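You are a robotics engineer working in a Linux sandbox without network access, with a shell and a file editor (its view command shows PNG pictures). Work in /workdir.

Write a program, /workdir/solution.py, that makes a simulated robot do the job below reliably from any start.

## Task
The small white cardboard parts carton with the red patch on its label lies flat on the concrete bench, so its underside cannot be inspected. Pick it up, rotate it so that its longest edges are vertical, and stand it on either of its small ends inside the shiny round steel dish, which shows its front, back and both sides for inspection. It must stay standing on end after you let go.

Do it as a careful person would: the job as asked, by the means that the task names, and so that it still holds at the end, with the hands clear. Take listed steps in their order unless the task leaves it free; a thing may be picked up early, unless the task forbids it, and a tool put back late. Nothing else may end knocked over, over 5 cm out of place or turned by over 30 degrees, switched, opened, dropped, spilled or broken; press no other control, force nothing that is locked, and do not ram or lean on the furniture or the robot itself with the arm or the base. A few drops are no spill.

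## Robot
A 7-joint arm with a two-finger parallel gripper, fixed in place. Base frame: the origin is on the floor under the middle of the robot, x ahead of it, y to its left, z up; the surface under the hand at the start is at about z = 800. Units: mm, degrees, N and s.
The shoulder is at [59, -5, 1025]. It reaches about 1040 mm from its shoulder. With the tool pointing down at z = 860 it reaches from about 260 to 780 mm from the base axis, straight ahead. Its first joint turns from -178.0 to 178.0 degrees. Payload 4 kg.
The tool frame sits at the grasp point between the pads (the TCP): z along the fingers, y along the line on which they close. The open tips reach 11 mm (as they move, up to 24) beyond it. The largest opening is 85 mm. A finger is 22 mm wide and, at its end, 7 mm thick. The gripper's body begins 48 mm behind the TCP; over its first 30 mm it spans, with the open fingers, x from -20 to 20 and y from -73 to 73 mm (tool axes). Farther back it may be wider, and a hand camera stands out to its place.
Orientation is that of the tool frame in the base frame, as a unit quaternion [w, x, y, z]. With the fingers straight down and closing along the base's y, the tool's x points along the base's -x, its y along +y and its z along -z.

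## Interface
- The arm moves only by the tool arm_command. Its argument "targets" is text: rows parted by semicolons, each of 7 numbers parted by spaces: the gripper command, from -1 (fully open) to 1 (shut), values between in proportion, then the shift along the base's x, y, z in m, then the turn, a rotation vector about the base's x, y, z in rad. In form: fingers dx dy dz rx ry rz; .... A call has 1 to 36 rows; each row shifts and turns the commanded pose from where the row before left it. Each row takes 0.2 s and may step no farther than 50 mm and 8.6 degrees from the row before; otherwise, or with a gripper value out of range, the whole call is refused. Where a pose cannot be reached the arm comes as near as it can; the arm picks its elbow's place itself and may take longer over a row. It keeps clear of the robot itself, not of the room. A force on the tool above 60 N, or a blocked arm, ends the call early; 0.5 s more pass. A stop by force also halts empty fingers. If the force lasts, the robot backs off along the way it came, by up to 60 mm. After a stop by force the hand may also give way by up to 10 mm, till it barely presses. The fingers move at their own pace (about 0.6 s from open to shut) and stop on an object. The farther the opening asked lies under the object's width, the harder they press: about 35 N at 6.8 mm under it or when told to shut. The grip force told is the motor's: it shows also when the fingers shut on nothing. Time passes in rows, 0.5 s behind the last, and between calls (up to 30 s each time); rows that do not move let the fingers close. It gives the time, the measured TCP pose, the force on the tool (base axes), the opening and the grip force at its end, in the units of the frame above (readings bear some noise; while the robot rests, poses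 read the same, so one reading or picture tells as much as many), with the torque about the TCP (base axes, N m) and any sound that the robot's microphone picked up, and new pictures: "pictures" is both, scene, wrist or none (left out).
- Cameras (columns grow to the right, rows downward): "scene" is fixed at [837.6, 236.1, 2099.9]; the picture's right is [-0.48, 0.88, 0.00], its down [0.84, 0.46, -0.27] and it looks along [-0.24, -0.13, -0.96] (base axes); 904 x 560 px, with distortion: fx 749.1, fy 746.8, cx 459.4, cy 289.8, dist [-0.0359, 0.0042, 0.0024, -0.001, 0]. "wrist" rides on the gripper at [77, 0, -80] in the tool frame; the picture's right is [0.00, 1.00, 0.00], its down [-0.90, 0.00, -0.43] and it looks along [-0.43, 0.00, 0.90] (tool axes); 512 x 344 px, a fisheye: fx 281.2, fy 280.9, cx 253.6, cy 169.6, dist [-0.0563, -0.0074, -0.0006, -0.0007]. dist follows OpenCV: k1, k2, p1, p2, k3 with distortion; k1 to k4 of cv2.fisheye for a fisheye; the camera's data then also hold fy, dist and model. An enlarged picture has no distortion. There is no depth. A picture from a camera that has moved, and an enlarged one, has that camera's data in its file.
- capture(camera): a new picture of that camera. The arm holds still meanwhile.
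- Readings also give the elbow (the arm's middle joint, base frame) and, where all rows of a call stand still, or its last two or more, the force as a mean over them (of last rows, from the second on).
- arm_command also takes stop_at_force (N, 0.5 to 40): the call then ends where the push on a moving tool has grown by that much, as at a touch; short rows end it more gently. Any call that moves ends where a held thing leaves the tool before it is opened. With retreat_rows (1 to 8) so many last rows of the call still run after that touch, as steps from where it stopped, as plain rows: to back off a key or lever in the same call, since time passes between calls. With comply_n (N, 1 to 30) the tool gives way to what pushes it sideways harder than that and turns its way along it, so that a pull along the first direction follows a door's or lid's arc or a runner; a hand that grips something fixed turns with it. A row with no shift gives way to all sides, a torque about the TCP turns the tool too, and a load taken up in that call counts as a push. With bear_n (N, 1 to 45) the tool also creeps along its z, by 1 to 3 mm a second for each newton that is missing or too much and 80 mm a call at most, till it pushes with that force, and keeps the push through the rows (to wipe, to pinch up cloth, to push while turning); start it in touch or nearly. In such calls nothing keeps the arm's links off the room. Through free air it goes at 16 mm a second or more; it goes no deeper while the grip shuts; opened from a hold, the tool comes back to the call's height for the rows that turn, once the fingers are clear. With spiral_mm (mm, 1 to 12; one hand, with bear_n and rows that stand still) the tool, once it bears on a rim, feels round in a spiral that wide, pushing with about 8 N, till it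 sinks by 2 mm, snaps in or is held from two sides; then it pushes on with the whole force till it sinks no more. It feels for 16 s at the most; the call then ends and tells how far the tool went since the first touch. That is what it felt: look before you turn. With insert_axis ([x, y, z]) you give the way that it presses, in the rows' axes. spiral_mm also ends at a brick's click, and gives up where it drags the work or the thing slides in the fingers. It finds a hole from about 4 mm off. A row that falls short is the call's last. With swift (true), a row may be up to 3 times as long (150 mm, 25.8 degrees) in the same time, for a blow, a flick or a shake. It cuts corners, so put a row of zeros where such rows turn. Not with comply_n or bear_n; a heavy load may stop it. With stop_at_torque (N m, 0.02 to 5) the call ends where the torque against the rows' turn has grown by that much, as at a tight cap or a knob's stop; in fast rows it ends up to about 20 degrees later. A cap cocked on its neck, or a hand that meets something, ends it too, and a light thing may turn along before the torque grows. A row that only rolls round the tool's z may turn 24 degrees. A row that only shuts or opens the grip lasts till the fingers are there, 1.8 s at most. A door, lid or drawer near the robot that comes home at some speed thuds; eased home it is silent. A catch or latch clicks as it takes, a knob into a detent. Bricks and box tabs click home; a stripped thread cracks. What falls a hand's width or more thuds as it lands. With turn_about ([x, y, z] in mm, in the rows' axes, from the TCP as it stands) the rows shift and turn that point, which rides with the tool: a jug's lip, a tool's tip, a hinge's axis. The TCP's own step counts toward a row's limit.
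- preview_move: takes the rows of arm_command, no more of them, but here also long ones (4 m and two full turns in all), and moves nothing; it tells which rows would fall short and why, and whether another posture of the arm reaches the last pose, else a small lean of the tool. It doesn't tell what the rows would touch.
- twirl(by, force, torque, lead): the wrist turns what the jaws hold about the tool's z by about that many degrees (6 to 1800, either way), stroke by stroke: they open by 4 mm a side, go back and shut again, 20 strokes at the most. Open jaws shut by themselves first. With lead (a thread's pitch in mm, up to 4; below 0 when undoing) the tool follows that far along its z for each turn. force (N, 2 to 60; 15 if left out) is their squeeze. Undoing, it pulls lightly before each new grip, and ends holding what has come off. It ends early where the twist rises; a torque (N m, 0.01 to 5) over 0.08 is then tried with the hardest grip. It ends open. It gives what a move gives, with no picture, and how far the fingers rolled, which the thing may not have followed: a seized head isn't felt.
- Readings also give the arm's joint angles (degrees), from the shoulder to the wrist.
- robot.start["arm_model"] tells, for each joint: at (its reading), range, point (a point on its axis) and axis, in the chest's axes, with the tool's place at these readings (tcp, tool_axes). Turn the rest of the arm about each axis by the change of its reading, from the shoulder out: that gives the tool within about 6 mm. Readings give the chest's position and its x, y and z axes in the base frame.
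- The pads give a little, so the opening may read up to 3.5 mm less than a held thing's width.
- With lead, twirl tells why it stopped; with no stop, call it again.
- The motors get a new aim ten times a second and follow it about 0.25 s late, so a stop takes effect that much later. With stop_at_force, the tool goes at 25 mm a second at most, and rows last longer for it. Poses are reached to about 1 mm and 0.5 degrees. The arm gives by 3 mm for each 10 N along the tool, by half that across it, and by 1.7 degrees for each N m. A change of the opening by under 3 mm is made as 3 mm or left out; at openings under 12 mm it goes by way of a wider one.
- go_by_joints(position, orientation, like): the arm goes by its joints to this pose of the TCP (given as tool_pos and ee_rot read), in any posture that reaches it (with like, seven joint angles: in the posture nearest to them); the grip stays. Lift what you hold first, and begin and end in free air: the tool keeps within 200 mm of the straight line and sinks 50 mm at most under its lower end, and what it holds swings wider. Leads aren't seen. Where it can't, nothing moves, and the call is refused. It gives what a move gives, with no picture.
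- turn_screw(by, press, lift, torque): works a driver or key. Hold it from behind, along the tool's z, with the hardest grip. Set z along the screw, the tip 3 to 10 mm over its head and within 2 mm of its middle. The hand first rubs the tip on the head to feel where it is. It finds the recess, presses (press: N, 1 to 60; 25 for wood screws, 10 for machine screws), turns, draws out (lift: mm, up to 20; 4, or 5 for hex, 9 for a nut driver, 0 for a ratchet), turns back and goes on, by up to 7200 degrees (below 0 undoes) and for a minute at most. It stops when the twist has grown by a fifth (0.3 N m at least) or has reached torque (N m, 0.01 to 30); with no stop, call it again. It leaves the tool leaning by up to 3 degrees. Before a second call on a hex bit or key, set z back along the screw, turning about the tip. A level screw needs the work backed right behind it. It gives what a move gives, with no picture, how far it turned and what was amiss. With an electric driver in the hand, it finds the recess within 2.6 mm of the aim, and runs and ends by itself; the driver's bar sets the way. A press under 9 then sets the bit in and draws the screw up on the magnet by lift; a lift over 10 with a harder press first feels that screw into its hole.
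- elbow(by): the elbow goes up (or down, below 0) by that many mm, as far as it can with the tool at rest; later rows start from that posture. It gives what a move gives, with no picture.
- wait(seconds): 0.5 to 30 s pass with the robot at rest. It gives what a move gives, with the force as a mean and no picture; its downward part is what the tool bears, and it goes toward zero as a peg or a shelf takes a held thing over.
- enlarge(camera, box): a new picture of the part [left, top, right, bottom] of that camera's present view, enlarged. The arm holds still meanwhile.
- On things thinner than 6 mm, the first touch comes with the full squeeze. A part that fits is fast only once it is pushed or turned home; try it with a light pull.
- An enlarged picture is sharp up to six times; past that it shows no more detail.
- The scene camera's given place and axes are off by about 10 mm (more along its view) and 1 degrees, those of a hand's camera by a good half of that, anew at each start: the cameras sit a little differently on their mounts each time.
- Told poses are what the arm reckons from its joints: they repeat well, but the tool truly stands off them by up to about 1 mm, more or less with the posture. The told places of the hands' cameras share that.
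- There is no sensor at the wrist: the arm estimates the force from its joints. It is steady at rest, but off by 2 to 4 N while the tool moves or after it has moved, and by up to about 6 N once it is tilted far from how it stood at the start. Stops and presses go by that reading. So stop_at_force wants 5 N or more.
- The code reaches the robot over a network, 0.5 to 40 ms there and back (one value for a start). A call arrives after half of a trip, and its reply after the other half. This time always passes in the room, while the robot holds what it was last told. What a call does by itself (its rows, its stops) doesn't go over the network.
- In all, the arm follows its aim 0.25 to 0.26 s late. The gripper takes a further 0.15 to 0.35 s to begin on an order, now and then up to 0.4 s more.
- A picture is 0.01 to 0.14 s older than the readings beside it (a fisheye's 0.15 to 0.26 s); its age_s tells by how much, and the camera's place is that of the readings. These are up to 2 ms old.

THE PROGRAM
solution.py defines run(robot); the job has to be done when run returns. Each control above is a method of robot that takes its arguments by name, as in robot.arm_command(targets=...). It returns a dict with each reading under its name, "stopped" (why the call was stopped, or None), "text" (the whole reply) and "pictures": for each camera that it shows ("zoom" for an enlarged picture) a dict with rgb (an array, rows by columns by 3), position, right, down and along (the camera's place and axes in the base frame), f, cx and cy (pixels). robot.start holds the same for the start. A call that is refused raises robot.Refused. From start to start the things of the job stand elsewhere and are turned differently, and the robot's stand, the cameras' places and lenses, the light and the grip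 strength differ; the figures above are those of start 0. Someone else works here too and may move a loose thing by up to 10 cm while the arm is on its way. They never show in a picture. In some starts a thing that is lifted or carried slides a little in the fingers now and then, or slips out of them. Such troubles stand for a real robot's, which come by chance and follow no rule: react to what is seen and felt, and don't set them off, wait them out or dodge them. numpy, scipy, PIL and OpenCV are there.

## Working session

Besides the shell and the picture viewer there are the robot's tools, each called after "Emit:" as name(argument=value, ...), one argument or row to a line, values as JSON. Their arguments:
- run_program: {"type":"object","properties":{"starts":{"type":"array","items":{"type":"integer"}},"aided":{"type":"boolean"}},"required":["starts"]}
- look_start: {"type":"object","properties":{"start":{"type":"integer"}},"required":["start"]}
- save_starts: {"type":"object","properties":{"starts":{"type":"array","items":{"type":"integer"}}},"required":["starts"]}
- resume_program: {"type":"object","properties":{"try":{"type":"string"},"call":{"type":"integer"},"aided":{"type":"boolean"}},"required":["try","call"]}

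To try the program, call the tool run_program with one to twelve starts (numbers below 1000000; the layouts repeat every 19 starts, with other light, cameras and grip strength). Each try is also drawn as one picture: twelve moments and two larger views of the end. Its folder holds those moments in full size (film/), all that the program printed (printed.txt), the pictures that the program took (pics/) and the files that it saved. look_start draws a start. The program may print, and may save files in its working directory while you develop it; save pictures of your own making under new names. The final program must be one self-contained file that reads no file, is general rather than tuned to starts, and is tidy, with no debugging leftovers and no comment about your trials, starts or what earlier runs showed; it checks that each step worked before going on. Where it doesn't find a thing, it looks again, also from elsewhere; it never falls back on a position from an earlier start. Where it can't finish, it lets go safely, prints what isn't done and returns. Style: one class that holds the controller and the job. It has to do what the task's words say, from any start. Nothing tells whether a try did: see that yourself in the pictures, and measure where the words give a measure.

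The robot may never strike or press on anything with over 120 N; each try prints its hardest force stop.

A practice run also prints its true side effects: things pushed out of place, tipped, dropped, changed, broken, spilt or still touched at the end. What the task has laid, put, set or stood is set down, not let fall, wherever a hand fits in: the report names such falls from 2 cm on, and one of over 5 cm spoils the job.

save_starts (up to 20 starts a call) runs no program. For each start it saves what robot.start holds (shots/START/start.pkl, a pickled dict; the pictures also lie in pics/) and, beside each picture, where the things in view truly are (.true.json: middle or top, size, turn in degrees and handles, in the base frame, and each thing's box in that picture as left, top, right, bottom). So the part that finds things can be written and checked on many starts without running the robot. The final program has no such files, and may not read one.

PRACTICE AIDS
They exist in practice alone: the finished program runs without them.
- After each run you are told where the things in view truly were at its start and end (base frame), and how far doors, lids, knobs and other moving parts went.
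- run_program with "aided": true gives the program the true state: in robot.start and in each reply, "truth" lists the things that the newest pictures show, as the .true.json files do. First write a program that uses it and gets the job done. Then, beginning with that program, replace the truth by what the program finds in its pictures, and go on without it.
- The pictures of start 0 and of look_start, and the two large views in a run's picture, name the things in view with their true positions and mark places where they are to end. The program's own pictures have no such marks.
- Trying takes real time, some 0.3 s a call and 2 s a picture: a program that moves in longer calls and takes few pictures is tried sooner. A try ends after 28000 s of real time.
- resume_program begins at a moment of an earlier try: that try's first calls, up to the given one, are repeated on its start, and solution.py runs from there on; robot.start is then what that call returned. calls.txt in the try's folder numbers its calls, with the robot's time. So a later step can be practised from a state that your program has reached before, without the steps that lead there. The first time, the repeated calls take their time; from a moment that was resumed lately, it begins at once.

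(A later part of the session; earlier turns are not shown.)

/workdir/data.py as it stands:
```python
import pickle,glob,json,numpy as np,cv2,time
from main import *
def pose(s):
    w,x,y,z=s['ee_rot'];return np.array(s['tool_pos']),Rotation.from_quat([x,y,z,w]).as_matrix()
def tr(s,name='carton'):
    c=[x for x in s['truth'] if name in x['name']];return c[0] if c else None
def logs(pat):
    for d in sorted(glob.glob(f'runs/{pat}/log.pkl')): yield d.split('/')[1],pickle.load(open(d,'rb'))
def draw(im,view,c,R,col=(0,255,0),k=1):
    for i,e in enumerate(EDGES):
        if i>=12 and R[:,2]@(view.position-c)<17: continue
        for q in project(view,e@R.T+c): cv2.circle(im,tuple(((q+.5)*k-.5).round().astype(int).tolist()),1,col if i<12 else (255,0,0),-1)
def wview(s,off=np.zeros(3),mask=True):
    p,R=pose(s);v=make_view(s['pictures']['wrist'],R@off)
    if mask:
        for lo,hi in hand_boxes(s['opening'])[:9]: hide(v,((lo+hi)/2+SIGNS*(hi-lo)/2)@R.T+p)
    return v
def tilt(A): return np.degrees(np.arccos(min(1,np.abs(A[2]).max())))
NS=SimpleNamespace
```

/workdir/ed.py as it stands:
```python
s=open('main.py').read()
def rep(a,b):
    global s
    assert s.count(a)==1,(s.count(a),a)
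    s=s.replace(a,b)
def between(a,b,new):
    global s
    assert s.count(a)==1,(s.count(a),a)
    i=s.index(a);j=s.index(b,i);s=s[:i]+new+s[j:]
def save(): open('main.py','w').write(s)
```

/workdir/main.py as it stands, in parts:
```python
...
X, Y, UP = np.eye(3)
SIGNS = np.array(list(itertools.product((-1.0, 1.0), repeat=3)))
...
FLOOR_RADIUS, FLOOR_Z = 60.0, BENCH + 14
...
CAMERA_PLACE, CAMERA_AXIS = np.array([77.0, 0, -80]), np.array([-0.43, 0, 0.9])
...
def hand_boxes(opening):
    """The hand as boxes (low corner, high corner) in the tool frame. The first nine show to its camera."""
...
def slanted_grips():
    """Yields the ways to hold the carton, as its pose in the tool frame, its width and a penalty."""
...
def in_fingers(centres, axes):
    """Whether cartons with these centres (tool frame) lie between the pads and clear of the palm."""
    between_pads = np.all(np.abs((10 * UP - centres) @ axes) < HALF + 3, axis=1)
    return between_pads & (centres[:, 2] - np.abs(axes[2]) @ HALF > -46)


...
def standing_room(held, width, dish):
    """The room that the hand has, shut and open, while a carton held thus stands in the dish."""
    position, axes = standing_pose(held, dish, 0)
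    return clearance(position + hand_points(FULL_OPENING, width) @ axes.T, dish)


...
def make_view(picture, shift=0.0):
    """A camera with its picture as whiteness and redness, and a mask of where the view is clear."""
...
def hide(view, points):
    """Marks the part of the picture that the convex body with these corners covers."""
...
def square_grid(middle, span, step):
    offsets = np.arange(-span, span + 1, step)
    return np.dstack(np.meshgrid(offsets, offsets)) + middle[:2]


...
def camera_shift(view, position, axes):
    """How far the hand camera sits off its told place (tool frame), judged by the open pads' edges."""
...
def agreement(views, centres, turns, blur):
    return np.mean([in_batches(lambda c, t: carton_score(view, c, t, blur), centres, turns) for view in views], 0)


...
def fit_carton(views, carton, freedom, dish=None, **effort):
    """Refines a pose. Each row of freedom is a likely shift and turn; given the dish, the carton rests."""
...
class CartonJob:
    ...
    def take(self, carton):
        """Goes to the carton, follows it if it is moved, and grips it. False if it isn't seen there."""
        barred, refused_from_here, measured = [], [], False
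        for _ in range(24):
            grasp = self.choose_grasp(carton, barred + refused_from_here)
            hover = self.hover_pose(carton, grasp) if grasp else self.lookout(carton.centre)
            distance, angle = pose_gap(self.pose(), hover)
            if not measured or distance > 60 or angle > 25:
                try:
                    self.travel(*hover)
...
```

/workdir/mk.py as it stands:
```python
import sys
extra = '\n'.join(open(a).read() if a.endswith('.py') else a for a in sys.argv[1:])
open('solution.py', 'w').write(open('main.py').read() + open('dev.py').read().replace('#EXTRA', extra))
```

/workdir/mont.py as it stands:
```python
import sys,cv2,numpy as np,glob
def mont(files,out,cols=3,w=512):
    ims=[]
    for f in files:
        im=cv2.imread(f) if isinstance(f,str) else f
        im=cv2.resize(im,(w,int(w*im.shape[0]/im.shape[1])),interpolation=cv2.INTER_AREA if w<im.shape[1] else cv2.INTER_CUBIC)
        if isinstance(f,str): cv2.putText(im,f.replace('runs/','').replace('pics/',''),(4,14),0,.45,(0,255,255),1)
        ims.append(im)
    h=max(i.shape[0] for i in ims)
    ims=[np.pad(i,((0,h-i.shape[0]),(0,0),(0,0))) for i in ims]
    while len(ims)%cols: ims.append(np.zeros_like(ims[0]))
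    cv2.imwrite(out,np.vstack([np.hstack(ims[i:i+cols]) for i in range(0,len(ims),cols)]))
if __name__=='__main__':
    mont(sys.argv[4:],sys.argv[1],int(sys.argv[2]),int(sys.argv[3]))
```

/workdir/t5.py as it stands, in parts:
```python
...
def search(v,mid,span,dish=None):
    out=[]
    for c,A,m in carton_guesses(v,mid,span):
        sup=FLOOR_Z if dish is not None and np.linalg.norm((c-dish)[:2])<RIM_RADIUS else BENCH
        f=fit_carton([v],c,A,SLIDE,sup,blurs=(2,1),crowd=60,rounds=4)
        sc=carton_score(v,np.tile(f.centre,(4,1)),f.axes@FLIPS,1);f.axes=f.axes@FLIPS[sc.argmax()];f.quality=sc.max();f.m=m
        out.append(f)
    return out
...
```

```bash
cd /workdir && cat runs/020_start389/dev.txt | cut -c1-250 | head -60; ls runs/020_start389 runs/020_start389/pics; cat runs/020_start389/calls.txt | cut -c1-200 | head -30
```

```text
1 dish S [ 651. -273.] q0.74 [10. -1.]
2 find S [664, 9, 818] q0.71 tilt0 up2 err[4, -4, 0]
17 swing [587.  67. 986.] [ 62.  29.  46. 108.  37.  32. -90.]
18 find W [661, 12, 818] q0.73 tilt0 up2 err[1, -1, 0]
21 confirm [660, 13, 818] q0.79 tilt0 up2 err[0, 0, 0] moved 0.9 0.0
24 STOP stopped in row 2: the force on the tool changed by as much a [654.1, 18.4, 850.5] [1.0, 1.3, 0.5] 85.2
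31 find W [636, -61, 818] q0.48 tilt0 up2 err[1, -3, 0]
33 find WW [636, -60, 818] q0.53 tilt0 up2 err[1, -2, 0]
39 dish W [ 639. -273.] q0.81 [-2. -1.]
39 find W [636, -60, 818] q0.67 tilt0 up2 err[1, -2, 0]
42 dish W [ 638. -274.] q0.80 [-3. -2.]
42 find WW [636, -60, 818] q0.64 tilt0 up2 err[1, -2, 0]
52 confirm [636, -59, 818] q0.72 tilt0 up2 err[1, -1, 0] moved 1.3 0.1
57 confirm [636, -59, 818] q0.70 tilt0 up2 err[1, -1, 0] moved 0.3 0.2
73 grip 66.8 28.6 cost -2 el 32 az -43 skew 0 [  62.   76.   70.  118.   45.  -12. -127.]
79 dish W [ 638. -271.] q0.72 [-3.  1.]
79 find W [636, -60, 818] q0.80 tilt0 up2 err[-1, -1, 0]
82 confirm [637, -60, 818] q0.78 tilt0 up2 err[0, -1, 0] moved 0.3 0.0
86 confirm [637, -60, 818] q0.69 tilt0 up2 err[0, -1, 0] moved 0.4 0.0
88 grip 60.0 30.9 cost 7 el 55 az -43 skew 0 [ 29.  44.  31. 106.  27.  13. -78.]
90 see_held [636, -59, 910] q0.60 tilt1 up2 err[-1, 0, -1] moved 0.7 1.2
95 carried az 25 [ -82.   50.  -57.  116.    8.  -10. -135.]
96 see_held [603, -271, 919] q0.53 tilt1 up0 err[2, 0, 0] moved 1.5 0.2
96 dish W [ 640. -268.] q0.68 [-1.  4.]
98 see_held [639, -268, 908] q0.56 tilt1 up0 err[1, 1, -1] moved 0.7 0.8
98 dish W [ 640. -269.] q0.72 [-1.  3.]
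103 STOP stopped in row 19: the force on the tool changed by as much  [629.3, -270.6, 870.5] [2.6, 1.8, 0.9] 60.0
103 let go; foot z 813.7 [2.6, 1.8, 0.9]
107 left_standing [639, -269, 864] q0.49 tilt0 up0 err[0, 2, 0] moved 1.3 0.2
107 dish W [ 640. -269.] q0.65 [-1.  3.]
110 END
runs/020_start389:
calls.txt
dev.txt
film
film.png
log.pkl
pics
printed.txt
solution.py

runs/020_start389/pics:
000_scene.json
000_scene.png
000_wrist.json
000_wrist.png
001_scene.json
001_scene.png
002_scene.json
002_scene.png
005_wrist.json
005_wrist.png
008_wrist.json
008_wrist.png
018_wrist.json
018_wrist.png
020_wrist.json
020_wrist.png
025_wrist.json
025_wrist.png
027_wrist.json
027_wrist.png
032_wrist.json
032_wrist.png
036_wrist.json
036_wrist.png
056_wrist.json
056_wrist.png
060_wrist.json
060_wrist.png
064_wrist.json
064_wrist.png
067_wrist.json
067_wrist.png
071_wrist.json
071_wrist.png
073_wrist.json
073_wrist.png
079_wrist.json
079_wrist.png
1 1.2 s arm_command
2 2.4 s arm_command
3 17.1 s go_by_joints
4 17.8 s arm_command
5 18.7 s preview_move
6 20.1 s arm_command
7 20.9 s arm_command
8 21.7 s arm_command
9 24.4 s arm_command
10 25.1 s arm_command
11 27.2 s arm_command
12 28.6 s arm_command
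13 28.8 s preview_move
14 30.1 s arm_command
15 30.8 s arm_command
16 32.7 s arm_command
17 33.4 s arm_command
18 37.1 s arm_command
19 37.2 s preview_move
20 38.2 s arm_command
21 38.9 s arm_command
22 41.0 s arm_command
23 41.8 s arm_command
24 49.5 s arm_command
25 49.7 s preview_move
26 51.2 s arm_command
27 51.9 s arm_command
28 52.7 s arm_command
29 55.9 s arm_command
30 56.6 s arm_command
```

View /workdir/runs/020_start389/film.png

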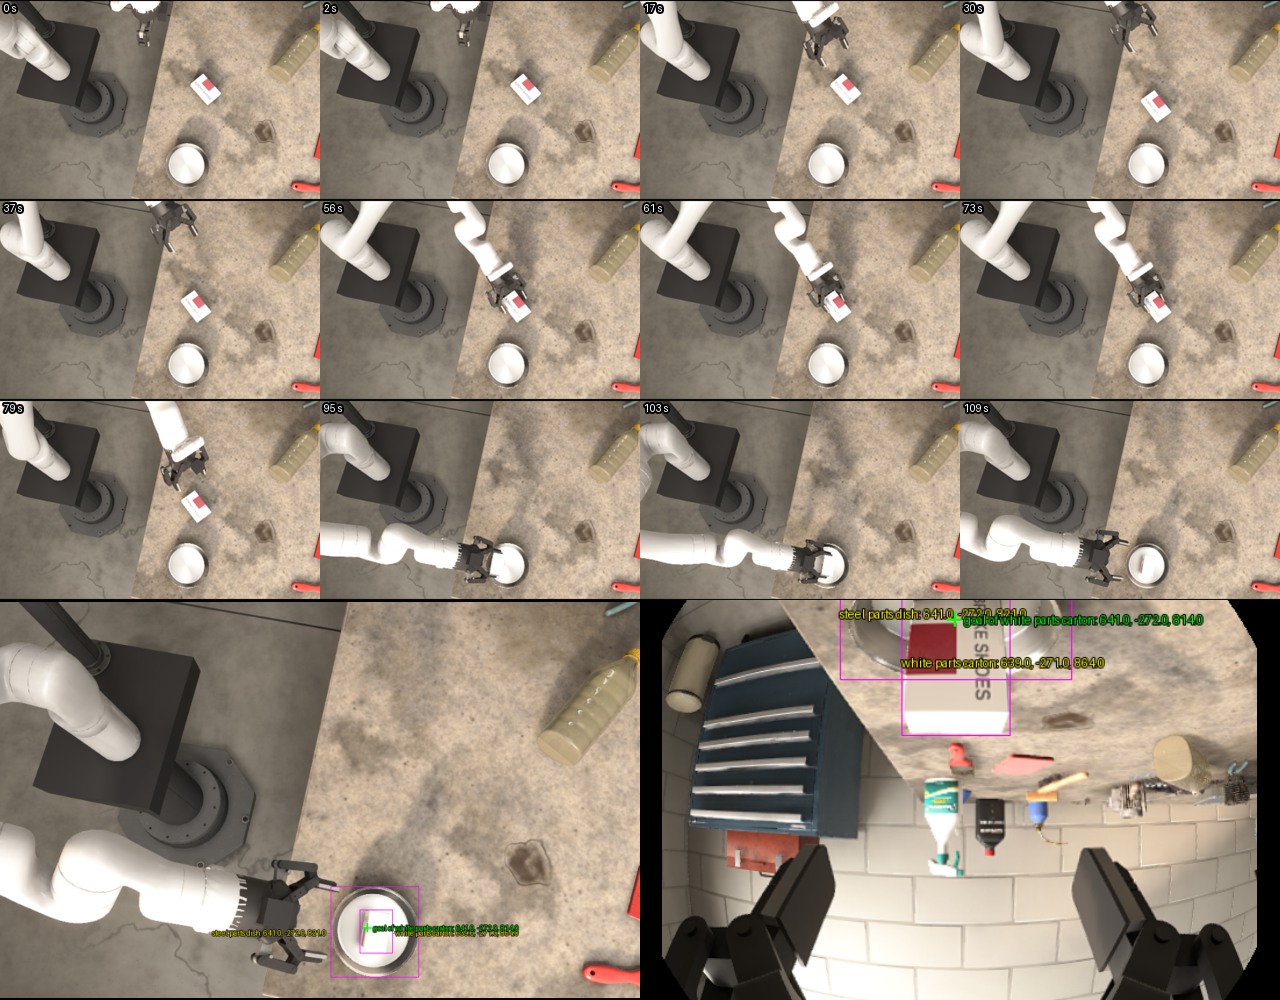

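```bash
cd /workdir && cat runs/020_start389/printed.txt; cat dev.py | head -120; cat sh2.py
```

```text
Trying another grip: the arm fell 25 mm short (stopped in row 2: the force on the tool changed by as much as was asked; the commanded pose now lies on the row's line, as far along as the tool got).
Trying another grip: the fingers did not close flat on the carton.
Done: the carton stands on end in the dish.


# ---------------- development wrapper
import pickle, time as _time
LOG = []
_job = [None]
def _truth(name='carton'):
    t = [x for x in _job[0].state.get('truth', []) if name in x['name']]
    return t[0] if t else None
def _desc(c):
    if c is None: return 'None'
    t = _truth()
    e = f" err{np.round(c.centre - t['centre']).astype(int).tolist()}" if t else ''
    return f"{np.round(c.centre).astype(int).tolist()} q{getattr(c, 'quality', 0):.2f} tilt{np.degrees(np.arccos(min(1, np.abs(c.axes[2]).max()))):.0f} up{np.abs(c.axes[2]).argmax()}{e}"
_f = open('dev.txt', 'w')
def say(*a):
    print(f"{_job[0].state['time_s']:.0f}", *a, file=_f, flush=True)
_fc, _fd = find_carton, find_dish
def find_carton(views, *a):
    r = _fc(views, *a); say('find', 'W'*len(views) if views[0].fisheye else 'S', _desc(r)); return r
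def find_dish(view, *a):
    r = _fd(view, *a); t = _truth('parts dish')
    say('dish', 'W' if view.fisheye else 'S', r.centre[:2].round(), f'q{r.quality:.2f}', t and 'top' in t and (r.centre - t['top'])[:2].round()); return r
_fit = fit_carton
def fit_carton(view, carton, freedom, dish=None, **k):
    import sys
    r = _fit(view, carton, freedom, dish, **k); who = sys._getframe(1).f_code.co_name
    if who in ('confirm', 'see_held', 'left_standing'):
        d, a = pose_gap((r.centre, r.axes), (carton.centre, carton.axes)); say(who, _desc(r), f'moved {d:.1f} {a:.1f}')
    return r
class Dev(CartonJob):
    def picture(self, camera):
        p = super().picture(camera); LOG.append((camera, self.state)); return p
    def follow(self, poses, **o):
        try: r = super().follow(poses, **o)
        finally:
            if self.state['stopped']: say('STOP', self.state['stopped'][:60], self.state['tool_pos'], self.state['wrist_force'], self.state['opening'])
        return r
    def swing_to(self, p, a):
        try: super().swing_to(p, a)
        except self.robot.Refused as e: say('REFUSED', p.round(), str(e)[:100]); raise
        say('swing', p.round(), np.round(self.state['joint angles']))
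    def can_follow(self, poses):
        r = super().can_follow(poses)
        if not r: say('preview no', len(poses))
        return r
    def close_on(self, c, g):
        z = self.pose()[1][:, 2]
        try: super().close_on(c, g)
        finally: say('grip', self.state['opening'], self.state['grip_force'], f'cost {g.cost:.0f} el {np.degrees(np.arcsin(-z[2])):.0f} az {azimuth_of(z):.0f} skew {pose_gap((0*X, g.axes), (0*X, g.held.axes.T))[1]:.0f}', np.round(self.state['joint angles']))
    def carry_to_dish(self):
        r = super().carry_to_dish(); say('carried az', round(r - azimuth_of(self.dish.centre - self.shoulder)), np.round(self.state['joint angles'])); return r
    def let_go(self):
        p, a = self.pose(); say('let go; foot z', (corners(SimpleNamespace(centre=p + a @ self.held.centre, axes=a @ self.held.axes))[:, 2].min()).round(1), self.state['wrist_force']); return super().let_go()
    def attempt(self):
        try: return super().attempt()
        except self.setbacks as e: say('SETBACK', e); raise
#EXTRA
def run(robot):
    _job[0] = job = Dev(robot)
    try: job.run()
    finally:
        say('END'); pickle.dump(LOG, open('log.pkl', 'wb'))
import sys
from data import *
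from mont import mont
def view_log(d):
    L=pickle.load(open(f'runs/{d}/log.pkl','rb'));sh=[]
    for cam,s in L:
        if cam=='wrist':
            if s['opening']>83:
                b,q=camera_shift(make_view(s['pictures']['wrist']),*pose(s))
                if q>.7: sh.append(b)
            yield s,wview(s,np.median(sh or [np.zeros(3)],axis=0)),cam
        else: yield s,make_view(s['pictures']['scene']),cam
if __name__=='__main__':
    ims=[]
    for a in sys.argv[3:]:
        d,ts=a.split(':');ts=[float(t) for t in ts.split(',')]
        L=pickle.load(open(f'runs/{d}/log.pkl','rb'))
        for t in ts:
            cam,s=min(L,key=lambda x:abs(x[1]['time_s']-t));im=s['pictures'][cam]['rgb'][...,::-1].copy()
            cv2.putText(im,f"{d} {s['time_s']:.0f}",(4,16),0,.55,(0,255,255),2);ims.append(im)
    mont(ims,'pics/m.png',int(sys.argv[1]),int(sys.argv[2]))
```

```bash
cd /workdir && cat > lint.py <<'EOF'
import ast, re, collections
src = open('main.py').read()
tree = ast.parse(src)
names = set()
for n in ast.walk(tree):
    if isinstance(n, (ast.FunctionDef, ast.ClassDef)): names.add(n.name)
    if isinstance(n, ast.Name) and isinstance(n.ctx, ast.Store): names.add(n.id)
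    if isinstance(n, ast.Attribute) and isinstance(n.ctx, ast.Store): names.add(n.attr)
    if isinstance(n, ast.arg): names.add(n.arg)
words = collections.Counter(re.findall(r'[A-Za-z_]\w*', src))
print('once:', sorted(n for n in names if words[n] < 2))
for f in ast.walk(tree):
    if isinstance(f, ast.FunctionDef):
        st = {n.id for n in ast.walk(f) if isinstance(n, ast.Name) and isinstance(n.ctx, ast.Store)} | {a.arg for a in f.args.args}
        ld = {n.id for n in ast.walk(f) if isinstance(n, ast.Name) and isinstance(n.ctx, ast.Load)}
        un = st - ld - {'_', 'self'}
        if un: print(f.name, un)
print(max(len(l) for l in src.splitlines()), [w for w in ('truth', 'open(', 'pickle', 'trial ', 'start 0') if w in src])
EOF
python lint.py
```

```text
once: ['__init__']
120 []
```

```bash
cd /workdir && python - <<'EOF'
from ed import *
rep('''        """Goes to the carton, follows it if it is moved, and grips it. False if it isn't seen there."""''',
'''        """Goes to the carton, follows it if it is moved, and grips it, unless it was already stood as asked.

        Returns False if it isn't seen there.
        """''')
save()
EOF
cp main.py solution.py && python -c "import solution; print('ok')" && python lint.py
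```

```text
ok
once: ['__init__']
120 []
```

Emit:
run_program(
  starts=[1000,1001,1002,1003,1004,1005,1006,1007,1008,1009,1010,1011],
)

```text
start 1000: the program ran to its end; ended at 39 s after 26 calls; force stops 0; side effects: none; picture: runs/021_start1000/film.png
truly, at the start (base frame, mm): white parts carton middle [724.0, 136.0, 817.0], turned -57.0 degrees; parts dish top [819.0, -65.0, 814.0], turned -91.0 degrees; steel parts dish middle [819.0, -65.0, 821.0], turned -91.0 degrees
truly, at the end (base frame, mm): white parts carton middle [817.0, -65.0, 864.0], turned -71.0 degrees; parts dish top [819.0, -65.0, 814.0], turned -91.0 degrees; steel parts dish middle [819.0, -65.0, 821.0], turned -91.0 degrees; petrol bottle middle [932.0, 179.0, 843.0], turned 149.0 degrees; scouring pad middle [1120.0, -170.0, 805.0]; paint brush middle [1080.0, -310.0, 808.0], turned 5.0 degrees
Done: the carton stands on end in the dish.

start 1001: the program ran to its end; ended at 61 s after 34 calls; force stops 0; side effects: none; picture: runs/021_start1001/film.png
truly, at the start (base frame, mm): white parts carton middle [791.0, 327.0, 817.0], turned -39.0 degrees; parts dish top [704.0, -276.0, 814.0], turned 93.0 degrees; steel parts dish middle [704.0, -276.0, 821.0], turned 93.0 degrees
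truly, at the end (base frame, mm): white parts carton middle [700.0, -277.0, 864.0], turned 88.0 degrees; parts dish top [704.0, -276.0, 814.0], turned 93.0 degrees; steel parts dish middle [704.0, -276.0, 821.0], turned 93.0 degrees
Done: the carton stands on end in the dish.

start 1002: the program ran to its end; ended at 48 s after 26 calls; force stops 0; side effects: none; picture: runs/021_start1002/film.png
truly, at the start (base frame, mm): white parts carton middle [580.0, 154.0, 817.0], turned 75.0 degrees; parts dish top [768.0, -181.0, 814.0], turned 170.0 degrees; steel parts dish middle [768.0, -181.0, 821.0], turned 170.0 degrees
truly, at the end (base frame, mm): white parts carton middle [765.0, -182.0, 864.0], turned -176.0 degrees; parts dish top [768.0, -181.0, 814.0], turned 170.0 degrees; steel parts dish middle [768.0, -181.0, 821.0], turned 170.0 degrees; paint brush middle [1030.0, -260.0, 808.0], turned 5.0 degrees; scouring pad middle [1070.0, -120.0, 805.0]
Done: the carton stands on end in the dish.

start 1003: the program ran to its end; ended at 48 s after 26 calls; force stops 0; side effects: none; picture: runs/021_start1003/film.png
truly, at the start (base frame, mm): white parts carton middle [461.0, 218.0, 817.0], turned 55.0 degrees; parts dish top [754.0, -233.0, 814.0], turned 31.0 degrees
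truly, at the end (base frame, mm): white parts carton middle [755.0, -235.0, 864.0], turned 58.0 degrees; parts dish top [754.0, -233.0, 814.0], turned 31.0 degrees; steel parts dish middle [754.0, -233.0, 821.0], turned 31.0 degrees; paint brush middle [1030.0, -260.0, 808.0], turned 5.0 degrees
Done: the carton stands on end in the dish.

start 1004: the program ran to its end; ended at 67 s after 43 calls; force stops 0; side effects: none; picture: runs/021_start1004/film.png
truly, at the start (base frame, mm): white parts carton middle [504.0, 266.0, 817.0], turned 163.0 degrees; parts dish top [694.0, 73.0, 814.0], turned 126.0 degrees; steel parts dish middle [694.0, 73.0, 821.0], turned 126.0 degrees
truly, at the end (base frame, mm): white parts carton middle [694.0, 71.0, 864.0], turned -44.0 degrees; parts dish top [694.0, 73.0, 814.0], turned 126.0 degrees; steel parts dish middle [694.0, 73.0, 821.0], turned 126.0 degrees; petrol bottle middle [932.0, 229.0, 843.0], turned 149.0 degrees
Setback: the carton is not in the fingers.
Done: the carton stands on end in the dish.

start 1005: the program ran to its end; ended at 49 s after 33 calls; force stops 0; side effects: none; picture: runs/021_start1005/film.png
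truly, at the start (base frame, mm): white parts carton middle [665.0, 100.0, 817.0], turned -136.0 degrees; parts dish top [677.0, -68.0, 814.0], turned 154.0 degrees
truly, at the end (base frame, mm): white parts carton middle [674.0, -70.0, 864.0], turned -29.0 degrees; parts dish top [677.0, -68.0, 814.0], turned 154.0 degrees; steel parts dish middle [677.0, -68.0, 821.0], turned 154.0 degrees
Done: the carton stands on end in the dish.

start 1006: the program ran to its end; ended at 51 s after 26 calls; force stops 0; side effects: none; picture: runs/021_start1006/film.png
truly, at the start (base frame, mm): white parts carton middle [623.0, 139.0, 817.0], turned -52.0 degrees; parts dish top [859.0, -33.0, 814.0], turned 102.0 degrees
truly, at the end (base frame, mm): white parts carton middle [856.0, -35.0, 864.0], turned 101.0 degrees; parts dish top [859.0, -33.0, 814.0], turned 102.0 degrees; steel parts dish middle [859.0, -33.0, 821.0], turned 102.0 degrees; petrol bottle middle [932.0, 229.0, 843.0], turned 149.0 degrees; scouring pad middle [1120.0, -120.0, 805.0]; paint brush middle [1080.0, -260.0, 808.0], turned 5.0 degrees
Done: the carton stands on end in the dish.

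start 1007: the program ran to its end; ended at 82 s after 50 calls; force stops 0; side effects: none; picture: runs/021_start1007/film.png
truly, at the start (base frame, mm): white parts carton middle [751.0, 336.0, 817.0], turned 81.0 degrees; parts dish top [601.0, -84.0, 814.0], turned 51.0 degrees; steel parts dish middle [601.0, -84.0, 821.0], turned 51.0 degrees
truly, at the end (base frame, mm): white parts carton middle [601.0, -86.0, 864.0], turned 76.0 degrees; parts dish top [601.0, -84.0, 814.0], turned 51.0 degrees; steel parts dish middle [601.0, -84.0, 821.0], turned 51.0 degrees
Trying another grip: the arm fell 23 mm short (stopped in row 2: the force on the tool changed by as much as was asked; the commanded pose now lies on the row's line, as far along as the tool got).
Done: the carton stands on end in the dish.

start 1008: the program ran to its end; ended at 67 s after 39 calls; force stops 0; side effects: none; picture: runs/021_start1008/film.png
truly, at the start (base frame, mm): white parts carton middle [670.0, 196.0, 817.0], turned -179.0 degrees; parts dish top [740.0, -39.0, 814.0], turned 116.0 degrees; steel parts dish middle [740.0, -39.0, 821.0], turned 116.0 degrees
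truly, at the end (base frame, mm): white parts carton middle [741.0, -40.0, 864.0], turned -46.0 degrees; parts dish top [740.0, -39.0, 814.0], turned 116.0 degrees; steel parts dish middle [740.0, -39.0, 821.0], turned 116.0 degrees; petrol bottle middle [882.0, 279.0, 843.0], turned 149.0 degrees; paint brush middle [1030.0, -210.0, 808.0], turned 5.0 degrees; scouring pad middle [1070.0, -70.0, 805.0]
Done: the carton stands on end in the dish.

start 1009: the program ran to its end; ended at 45 s after 26 calls; force stops 0; side effects: none; picture: runs/021_start1009/film.png
truly, at the start (base frame, mm): white parts carton middle [688.0, 74.0, 817.0], turned -121.0 degrees; parts dish top [702.0, -127.0, 814.0], turned -128.0 degrees; steel parts dish middle [702.0, -127.0, 821.0], turned -128.0 degrees
truly, at the end (base frame, mm): white parts carton middle [701.0, -126.0, 864.0], turned 77.0 degrees; parts dish top [702.0, -127.0, 814.0], turned -128.0 degrees; steel parts dish middle [702.0, -127.0, 821.0], turned -128.0 degrees
Done: the carton stands on end in the dish.

start 1010: the program ran to its end; ended at 100 s after 64 calls; force stops 0; side effects: none; picture: runs/021_start1010/film.png
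truly, at the start (base frame, mm): white parts carton middle [660.0, 2.0, 817.0], turned 57.0 degrees; parts dish top [548.0, -335.0, 814.0], turned 8.0 degrees
truly, at the end (base frame, mm): white parts carton middle [547.0, -337.0, 864.0], turned 33.0 degrees; parts dish top [548.0, -335.0, 814.0], turned 8.0 degrees; steel parts dish middle [548.0, -335.0, 821.0], turned 8.0 degrees; paint brush middle [390.0, -530.0, 808.0], turned -85.0 degrees; scouring pad middle [530.0, -570.0, 805.0]; petrol bottle middle [879.0, -382.0, 843.0], turned 59.0 degrees; wire brush middle [650.0, -650.0, 820.0], turned -98.0 degrees
Setback: the carton does not sit well in the fingers.
Done: the carton stands on end in the dish.

start 1011: the program ran to its end; ended at 126 s after 91 calls; force stops 0; side effects: none; picture: runs/021_start1011/film.png
truly, at the start (base frame, mm): white parts carton middle [759.0, 219.0, 817.0], turned 60.0 degrees; parts dish top [893.0, -50.0, 814.0], turned -90.0 degrees
truly, at the end (base frame, mm): white parts carton middle [893.0, -53.0, 864.0], turned -65.0 degrees; parts dish top [893.0, -50.0, 814.0], turned -90.0 degrees; steel parts dish middle [893.0, -50.0, 821.0], turned -90.0 degrees; petrol bottle middle [982.0, 229.0, 843.0], turned 149.0 degrees; scouring pad middle [1170.0, -120.0, 805.0]; paint brush middle [1130.0, -260.0, 808.0], turned 5.0 degrees
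Setback: the carton is not in the fingers.
Setback: the carton is not in the fingers.
Setback: the carton is not in the fingers.
Setback: the carton is not in the fingers.
Done: the carton stands on end in the dish.
```

View /workdir/runs/021_start1010/film.png

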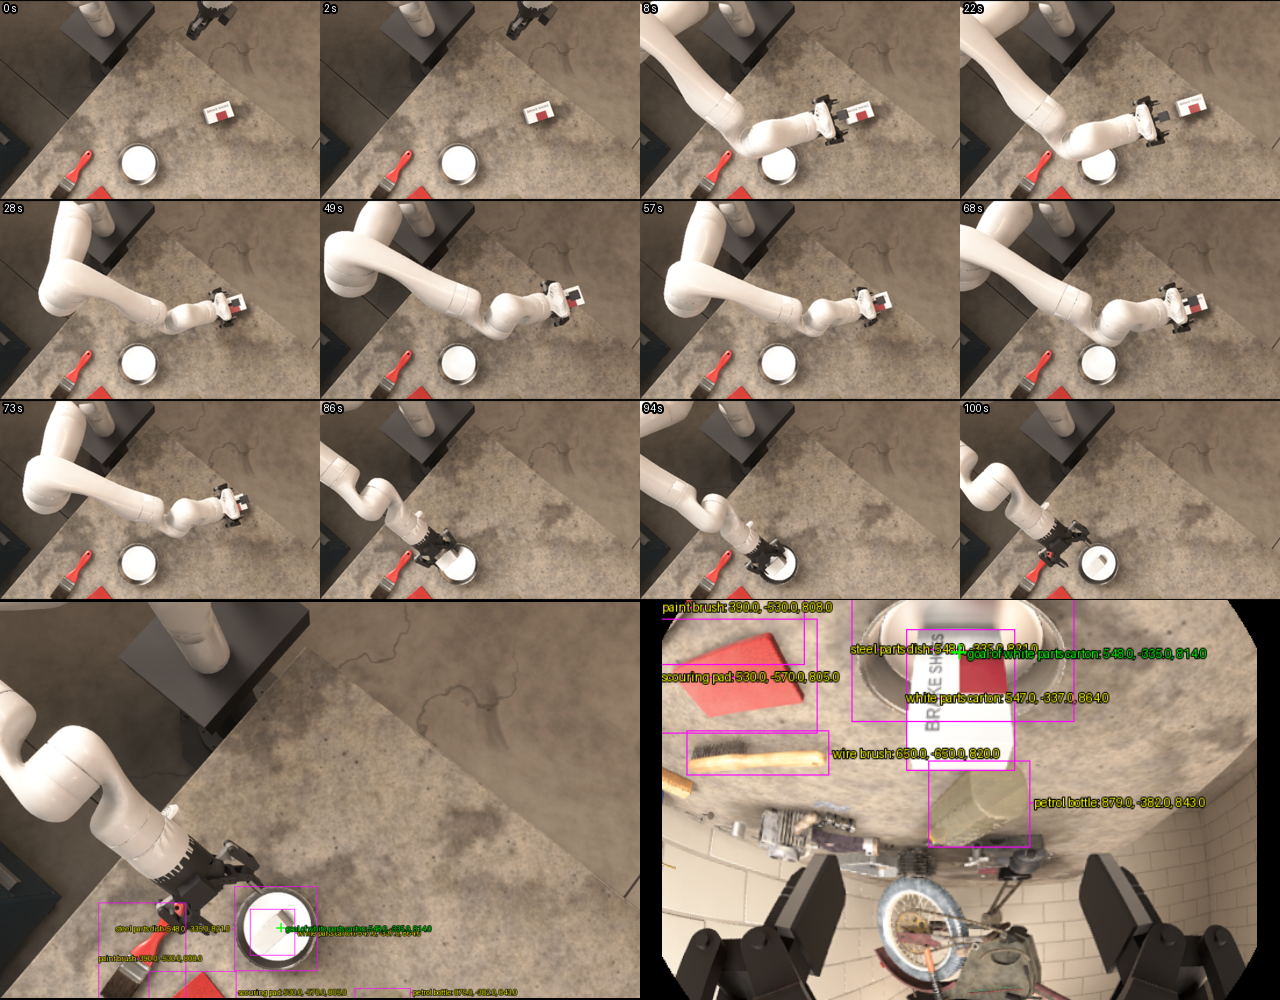

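View /workdir/runs/021_start1007/film.png

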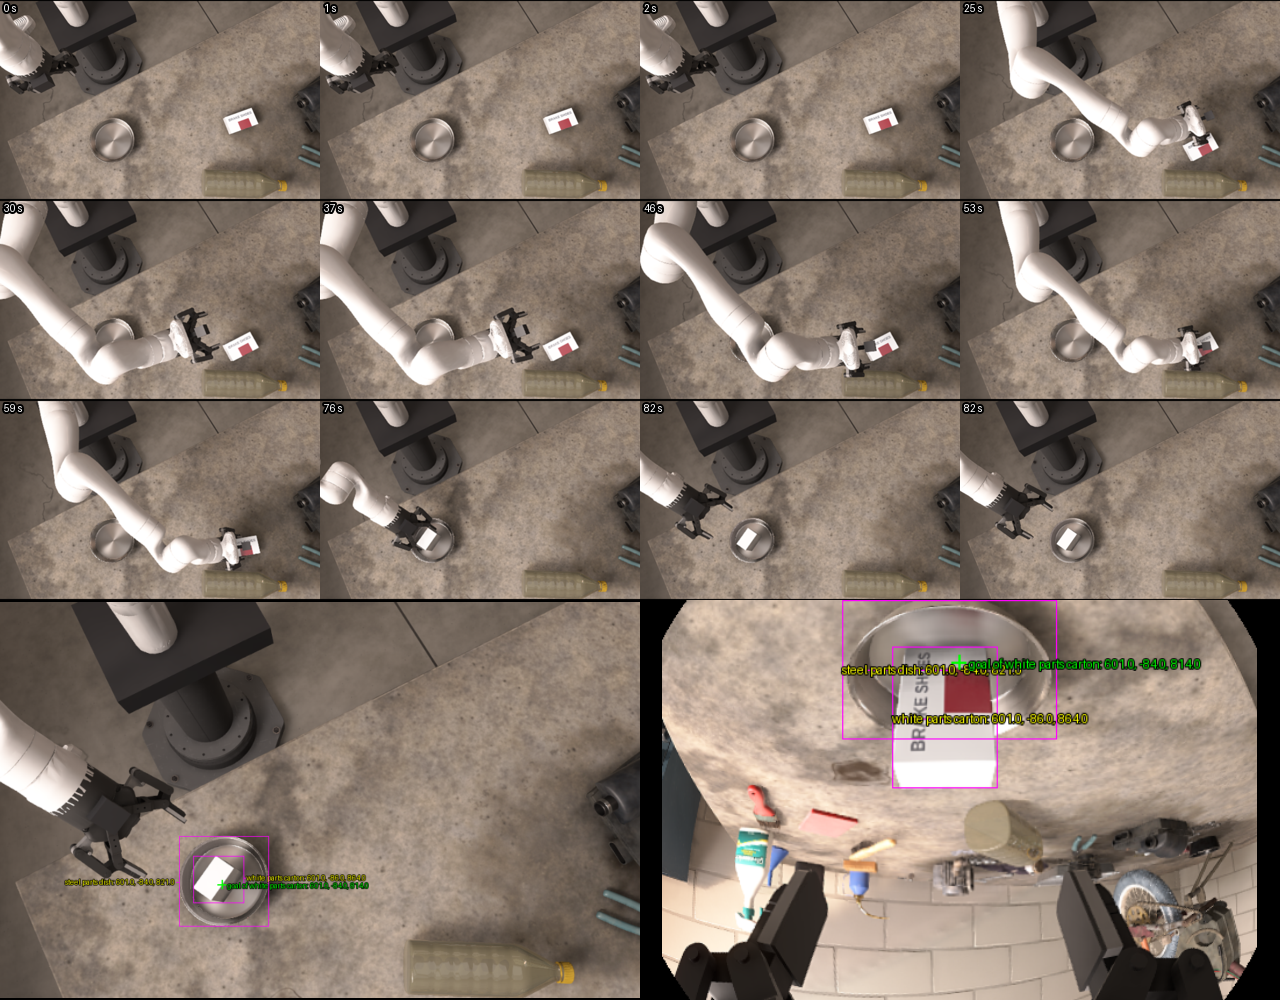

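```bash
cd /workdir && ls runs/021_start1010/pics | grep png | tr '\n' ' '; echo; ls runs/021_start1007/pics | grep png | tr '\n' ' '; cat mont.py
```

```text
000_scene.png 000_wrist.png 001_scene.png 002_scene.png 005_wrist.png 008_wrist.png 012_wrist.png 016_wrist.png 020_wrist.png 024_wrist.png 027_wrist.png 031_wrist.png 033_wrist.png 047_wrist.png 051_wrist.png 054_wrist.png 058_wrist.png 062_wrist.png 066_wrist.png 068_wrist.png 074_wrist.png 
000_scene.png 000_wrist.png 001_scene.png 002_scene.png 005_wrist.png 008_wrist.png 018_wrist.png 020_wrist.png 025_wrist.png 027_wrist.png 032_wrist.png 036_wrist.png 044_wrist.png 048_wrist.png 050_wrist.png 056_wrist.png import sys,cv2,numpy as np,glob
def mont(files,out,cols=3,w=512):
    ims=[]
    for f in files:
        im=cv2.imread(f) if isinstance(f,str) else f
        im=cv2.resize(im,(w,int(w*im.shape[0]/im.shape[1])),interpolation=cv2.INTER_AREA if w<im.shape[1] else cv2.INTER_CUBIC)
        if isinstance(f,str): cv2.putText(im,f.replace('runs/','').replace('pics/',''),(4,14),0,.45,(0,255,255),1)
        ims.append(im)
    h=max(i.shape[0] for i in ims)
    ims=[np.pad(i,((0,h-i.shape[0]),(0,0),(0,0))) for i in ims]
    while len(ims)%cols: ims.append(np.zeros_like(ims[0]))
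    cv2.imwrite(out,np.vstack([np.hstack(ims[i:i+cols]) for i in range(0,len(ims),cols)]))
if __name__=='__main__':
    mont(sys.argv[4:],sys.argv[1],int(sys.argv[2]),int(sys.argv[3]))
```

```bash
cd /workdir && python mont.py pics/m.png 3 512 runs/021_start1010/pics/031_wrist.png runs/021_start1010/pics/033_wrist.png runs/021_start1010/pics/062_wrist.png runs/021_start1007/pics/008_wrist.png runs/021_start1007/pics/018_wrist.png runs/021_start1007/pics/020_wrist.png; sed -n 1,40p runs/021_start1010/calls.txt | tr '\n' ';'; echo;  sed -n 1,20p runs/021_start1007/calls.txt | tr '\n' ';'
```

```text
1 1.2 s arm_command;2 2.4 s arm_command;3 8.4 s go_by_joints;4 9.1 s arm_command;5 10.1 s preview_move;6 11.6 s arm_command;7 12.3 s arm_command;8 13.2 s arm_command;9 16.3 s arm_command;10 17.0 s arm_command;11 18.8 s arm_command;12 18.9 s preview_move;13 20.0 s arm_command;14 20.7 s arm_command;15 21.6 s preview_move;16 23.2 s arm_command;17 23.9 s arm_command;18 24.8 s arm_command;19 27.9 s arm_command;20 28.7 s arm_command;21 30.6 s arm_command;22 31.8 s arm_command;23 32.5 s arm_command;24 32.6 s preview_move;25 37.0 s arm_command;26 37.7 s arm_command;27 38.8 s arm_command;28 39.5 s arm_command;29 40.5 s arm_command;30 48.6 s go_by_joints;31 49.3 s arm_command;32 57.0 s arm_command;33 61.1 s arm_command;34 62.2 s arm_command;35 64.1 s arm_command;36 64.9 s arm_command;37 66.1 s arm_command;38 66.9 s arm_command;39 67.6 s arm_command;40 68.6 s preview_move;
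1 1.2 s arm_command;2 2.4 s arm_command;3 17.2 s go_by_joints;4 17.9 s arm_command;5 18.8 s preview_move;6 20.0 s arm_command;7 20.8 s arm_command;8 21.6 s arm_command;9 24.6 s arm_command;10 25.3 s arm_command;11 26.8 s arm_command;12 27.5 s arm_command;13 27.7 s preview_move;14 29.7 s arm_command;15 31.2 s arm_command;16 32.9 s arm_command;17 33.6 s arm_command;18 37.3 s arm_command;19 37.5 s preview_move;20 38.5 s arm_command;
```

View /workdir/pics/m.png

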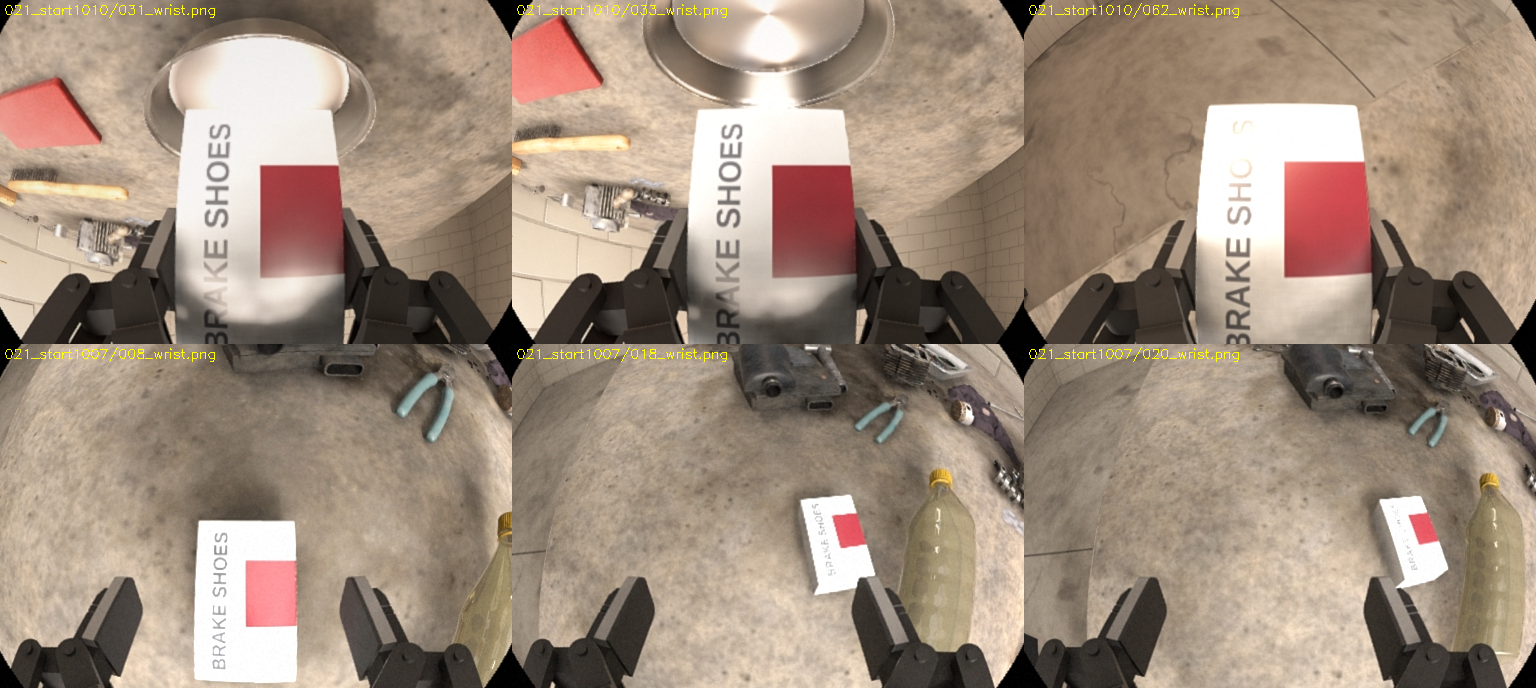

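```bash
cd /workdir && cp main.py main_v2.py && python mk.py && tail -3 solution.py
```

```text
    try: job.run()
    finally:
        say('END'); pickle.dump(LOG, open('log.pkl', 'wb'))
```

Emit:
run_program(
  starts=[1010],
  aided=true,
)

```text
start 1010: the program ran to its end; ended at 40 s after 26 calls; force stops 0; side effects: none; picture: runs/022_start1010/film.png
truly, at the start (base frame, mm): white parts carton middle [660.0, 2.0, 817.0], turned 57.0 degrees; parts dish top [548.0, -335.0, 814.0], turned 8.0 degrees
truly, at the end (base frame, mm): white parts carton middle [548.0, -332.0, 864.0], turned 8.0 degrees; parts dish top [548.0, -335.0, 814.0], turned 8.0 degrees; steel parts dish middle [548.0, -335.0, 821.0], turned 8.0 degrees; paint brush middle [390.0, -530.0, 808.0], turned -85.0 degrees; scouring pad middle [530.0, -570.0, 805.0]; petrol bottle middle [879.0, -382.0, 843.0], turned 59.0 degrees; wire brush middle [650.0, -650.0, 820.0], turned -98.0 degrees
Done: the carton stands on end in the dish.
```

```bash
cd /workdir && cat runs/021_start1010/pics/033_wrist.json; echo; cat runs/022_start1010/dev.txt; cat data.py | head -50
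```

```text
{"position": [424.8, -313.2, 960.5], "right": [0.1604, 0.987, -0.0039], "down": [0.3279, -0.0495, 0.9434], "along": [0.931, -0.1526, -0.3316], "f": 281.2, "cx": 253.6, "cy": 169.6, "fy": 280.9, "dist": [-0.0563, -0.0074, -0.0006, -0.0007], "model": "fisheye", "age_s": 0.21}
1 dish S [ 543. -337.] q0.71 [-5. -2.]
2 find S [655, 3, 818] q0.78 tilt0 up2 err[-5, 1, 0]
9 swing [602. -78. 986.] [-60.  44. -51.  88. -14.  52.  87.]
9 find W [659, 2, 818] q0.76 tilt0 up2 err[-1, 0, 0]
13 confirm [660, 2, 818] q0.82 tilt0 up2 err[0, 0, 0] moved 1.0 0.0
18 confirm [660, 2, 818] q0.67 tilt0 up2 err[0, 0, 0] moved 0.3 0.1
19 grip 60.1 37.7 cost -8 el 45 az 57 skew 0 [-47.  61. -46.  91. -11.  30.  90.]
21 see_held [660, 2, 910] q0.59 tilt1 up2 err[0, 1, 0] moved 0.6 0.6
26 carried az 25 [-93.  42. -61. 116.  71.   8. 155.]
26 see_held [510, -331, 920] q0.50 tilt1 up0 err[0, 1, 1] moved 1.3 1.7
26 dish W [ 549. -337.] q0.72 [ 1. -2.]
28 see_held [550, -338, 908] q0.52 tilt2 up0 err[2, 0, 0] moved 0.4 0.2
28 dish W [ 549. -333.] q0.71 [1. 2.]
33 STOP stopped in row 18: the force on the tool changed by as much  [538.1, -331.0, 871.9] [-0.8, 0.5, 1.2] 60.1
33 let go; foot z 814.3 [-0.8, 0.5, 1.2]
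37 left_standing [551, -333, 864] q0.68 tilt0 up0 err[3, -1, 0] moved 1.2 0.2
37 dish W [ 548. -337.] q0.69 [-0. -2.]
40 END
import pickle,glob,json,numpy as np,cv2,time
from main import *
def pose(s):
    w,x,y,z=s['ee_rot'];return np.array(s['tool_pos']),Rotation.from_quat([x,y,z,w]).as_matrix()
def tr(s,name='carton'):
    c=[x for x in s['truth'] if name in x['name']];return c[0] if c else None
def logs(pat):
    for d in sorted(glob.glob(f'runs/{pat}/log.pkl')): yield d.split('/')[1],pickle.load(open(d,'rb'))
def draw(im,view,c,R,col=(0,255,0),k=1):
    for i,e in enumerate(EDGES):
        if i>=12 and R[:,2]@(view.position-c)<17: continue
        for q in project(view,e@R.T+c): cv2.circle(im,tuple(((q+.5)*k-.5).round().astype(int).tolist()),1,col if i<12 else (255,0,0),-1)
def wview(s,off=np.zeros(3),mask=True):
    p,R=pose(s);v=make_view(s['pictures']['wrist'],R@off)
    if mask:
        for lo,hi in hand_boxes(s['opening'])[:9]: hide(v,((lo+hi)/2+SIGNS*(hi-lo)/2)@R.T+p)
    return v
def tilt(A): return np.degrees(np.arccos(min(1,np.abs(A[2]).max())))
NS=SimpleNamespace
```

```bash
cd /workdir && grep -h see_held runs/01[5-9]_*/dev.txt runs/02*/dev.txt 2>/dev/null | python -c "
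import sys,re,numpy as np
q=[];
for l in sys.stdin:
    m=re.search(r'q(-?\d\.\d+).*moved ([\d.]+) ([\d.]+)',l)
    if m: q.append([float(x) for x in m.groups()])
q=np.array(q);print(len(q),np.percentile(q[:,0],[0,1,2,5,10,25,50,75,100]).round(2));print(q[q[:,0]<.42])
"; grep -l "does not sit" runs/*/printed.txt
```

```text
388 [0.38 0.41 0.42 0.45 0.47 0.5  0.53 0.57 0.7 ]
[[0.41 1.4  0.8 ]
 [0.39 0.5  0.2 ]
 [0.38 0.7  0.2 ]
 [0.41 1.4  1.5 ]
 [0.38 2.3  5.1 ]
 [0.41 2.5  1.1 ]
 [0.39 2.6  4.9 ]]
runs/012_start301/printed.txt
runs/014_start321/printed.txt
runs/017_start327/printed.txt
runs/018_start363/printed.txt
runs/018_start365/printed.txt
runs/018_start367/printed.txt
runs/018_start369/printed.txt
runs/021_start1010/printed.txt
```

```bash
cd /workdir && cat > t14.py <<'EOF'
from data import *
from mont import mont
def load(d,n):
    j=json.load(open(f'runs/{d}/pics/{n:03d}_wrist.json'))
    pic={k:np.array(v) if isinstance(v,list) else v for k,v in j.items()}
    pic['rgb']=cv2.imread(f'runs/{d}/pics/{n:03d}_wrist.png')[...,::-1].copy()
    C=np.array([[0,1,0],[-0.90,0,-0.43],[-0.43,0,0.90]]);C=C/np.linalg.norm(C,axis=1,keepdims=True)
    W=np.array([pic['right'],pic['down'],pic['along']]);R=Rotation.from_matrix(W.T@C).as_matrix()
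    return pic,pic['position']-R@CAMERA_PLACE,R
d='021_start1010'
sh=[]
for n in (5,8,12,16,20,24):
    pic,p,R=load(d,n);b,q=camera_shift(make_view(pic),p,R);print(n,p.round(),b.round(1),round(q,2))
    if q>.7: sh.append(b)
off=np.median(sh,axis=0)
ims=[]
best=None
for n in (27,31,33,62,66,68):
    pic,p,R=load(d,n);v=make_view(pic,R@off)
    for lo,hi in hand_boxes(60)[:9]: hide(v,((lo+hi)/2+SIGNS*(hi-lo)/2)@R.T+p)
    G=[h for h,w,pen in slanted_grips() if w==60]
    sc=agreement([v],np.array([p+R@h.centre for h in G]),np.array([R@h.axes for h in G]),3)
    h=G[sc.argmax()] if best is None else best
    best=h
    x,y,z=R.T
    freedom = np.array([np.r_[2 * x, 0, 0, 0], np.r_[2 * z, 0, 0, 0], np.r_[y, 0, 0, 0], np.r_[0, 0, 0, 1.7 * y]])
    centres = h.centre + square_grid(np.zeros(2), 54, 2).reshape(-1, 2) @ [X, UP]
    centres = centres[in_fingers(centres, h.axes)]
    s=agreement([v], p + centres @ R.T, np.tile(R@h.axes, (len(centres), 1, 1)), 3)
    c=centres[np.argmax(s - 0.002 * np.linalg.norm(centres - h.centre, axis=1))]
    f=fit_carton([v],NS(centre=p+R@c,axes=R@h.axes),freedom)
    f0=fit_carton([v],NS(centre=p+R@h.centre,axes=R@h.axes),freedom)
    held=NS(centre=(f.centre-p)@R,axes=R.T@f.axes)
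    print(n,h.centre.round(),c.round(),held.centre.round(1),round(f.quality,2),round(f0.quality,2),((f0.centre-p)@R).round(1),standing_room(held,60,NS(centre=np.array([0,0,FLOOR_Z]))).round(1))
    im=pic['rgb'][...,::-1].copy();draw(im,v,f.centre,f.axes);ims.append(im)
mont(ims,'pics/m.png',3,512)
EOF
python t14.py
```

```text
5 [603. -78. 987.] [-6.8 -2.1  7.1] 0.88
8 [655.  -5. 896.] [-6.8 -2.1  6.9] 0.85
12 [656.  -4. 826.] [-6.8 -2.   7. ] 0.86
16 [607. -80. 986.] [-6.8 -2.1  7.1] 0.88
20 [675.  47. 895.] [-6.8 -2.1  6.9] 0.86
24 [675.  48. 827.] [-6.7 -2.1  6.9] 0.83
27 [ 0.  0. 14.] [-2.  0. 12.] [-2.2  0.1 13.8] 0.57 0.57 [-2.2  0.1 13.9] 18.1
31 [ 0.  0. 14.] [-2.  0. 12.] [-2.1  0.1 13.1] 0.44 0.44 [-2.1  0.1 13.2] 18.2
33 [ 0.  0. 14.] [-2.  0. 12.] [-2.3  0.1 13.6] 0.49 0.49 [-2.3  0.1 13.9] 18.1
62 [ 0.  0. 14.] [2. 0. 8.] [ 0.4  0.  11.1] 0.57 0.58 [ 0.3  0.  11.5] 18.8
66 [ 0.  0. 14.] [ 0.  0. 10.] [ 0.2  0.  11.1] 0.47 0.47 [-0.2  0.  12. ] 18.8
68 [ 0.  0. 14.] [2. 0. 8.] [ 0.  -0.  11.8] 0.54 0.56 [-0.3  0.  12.3] 18.7
```

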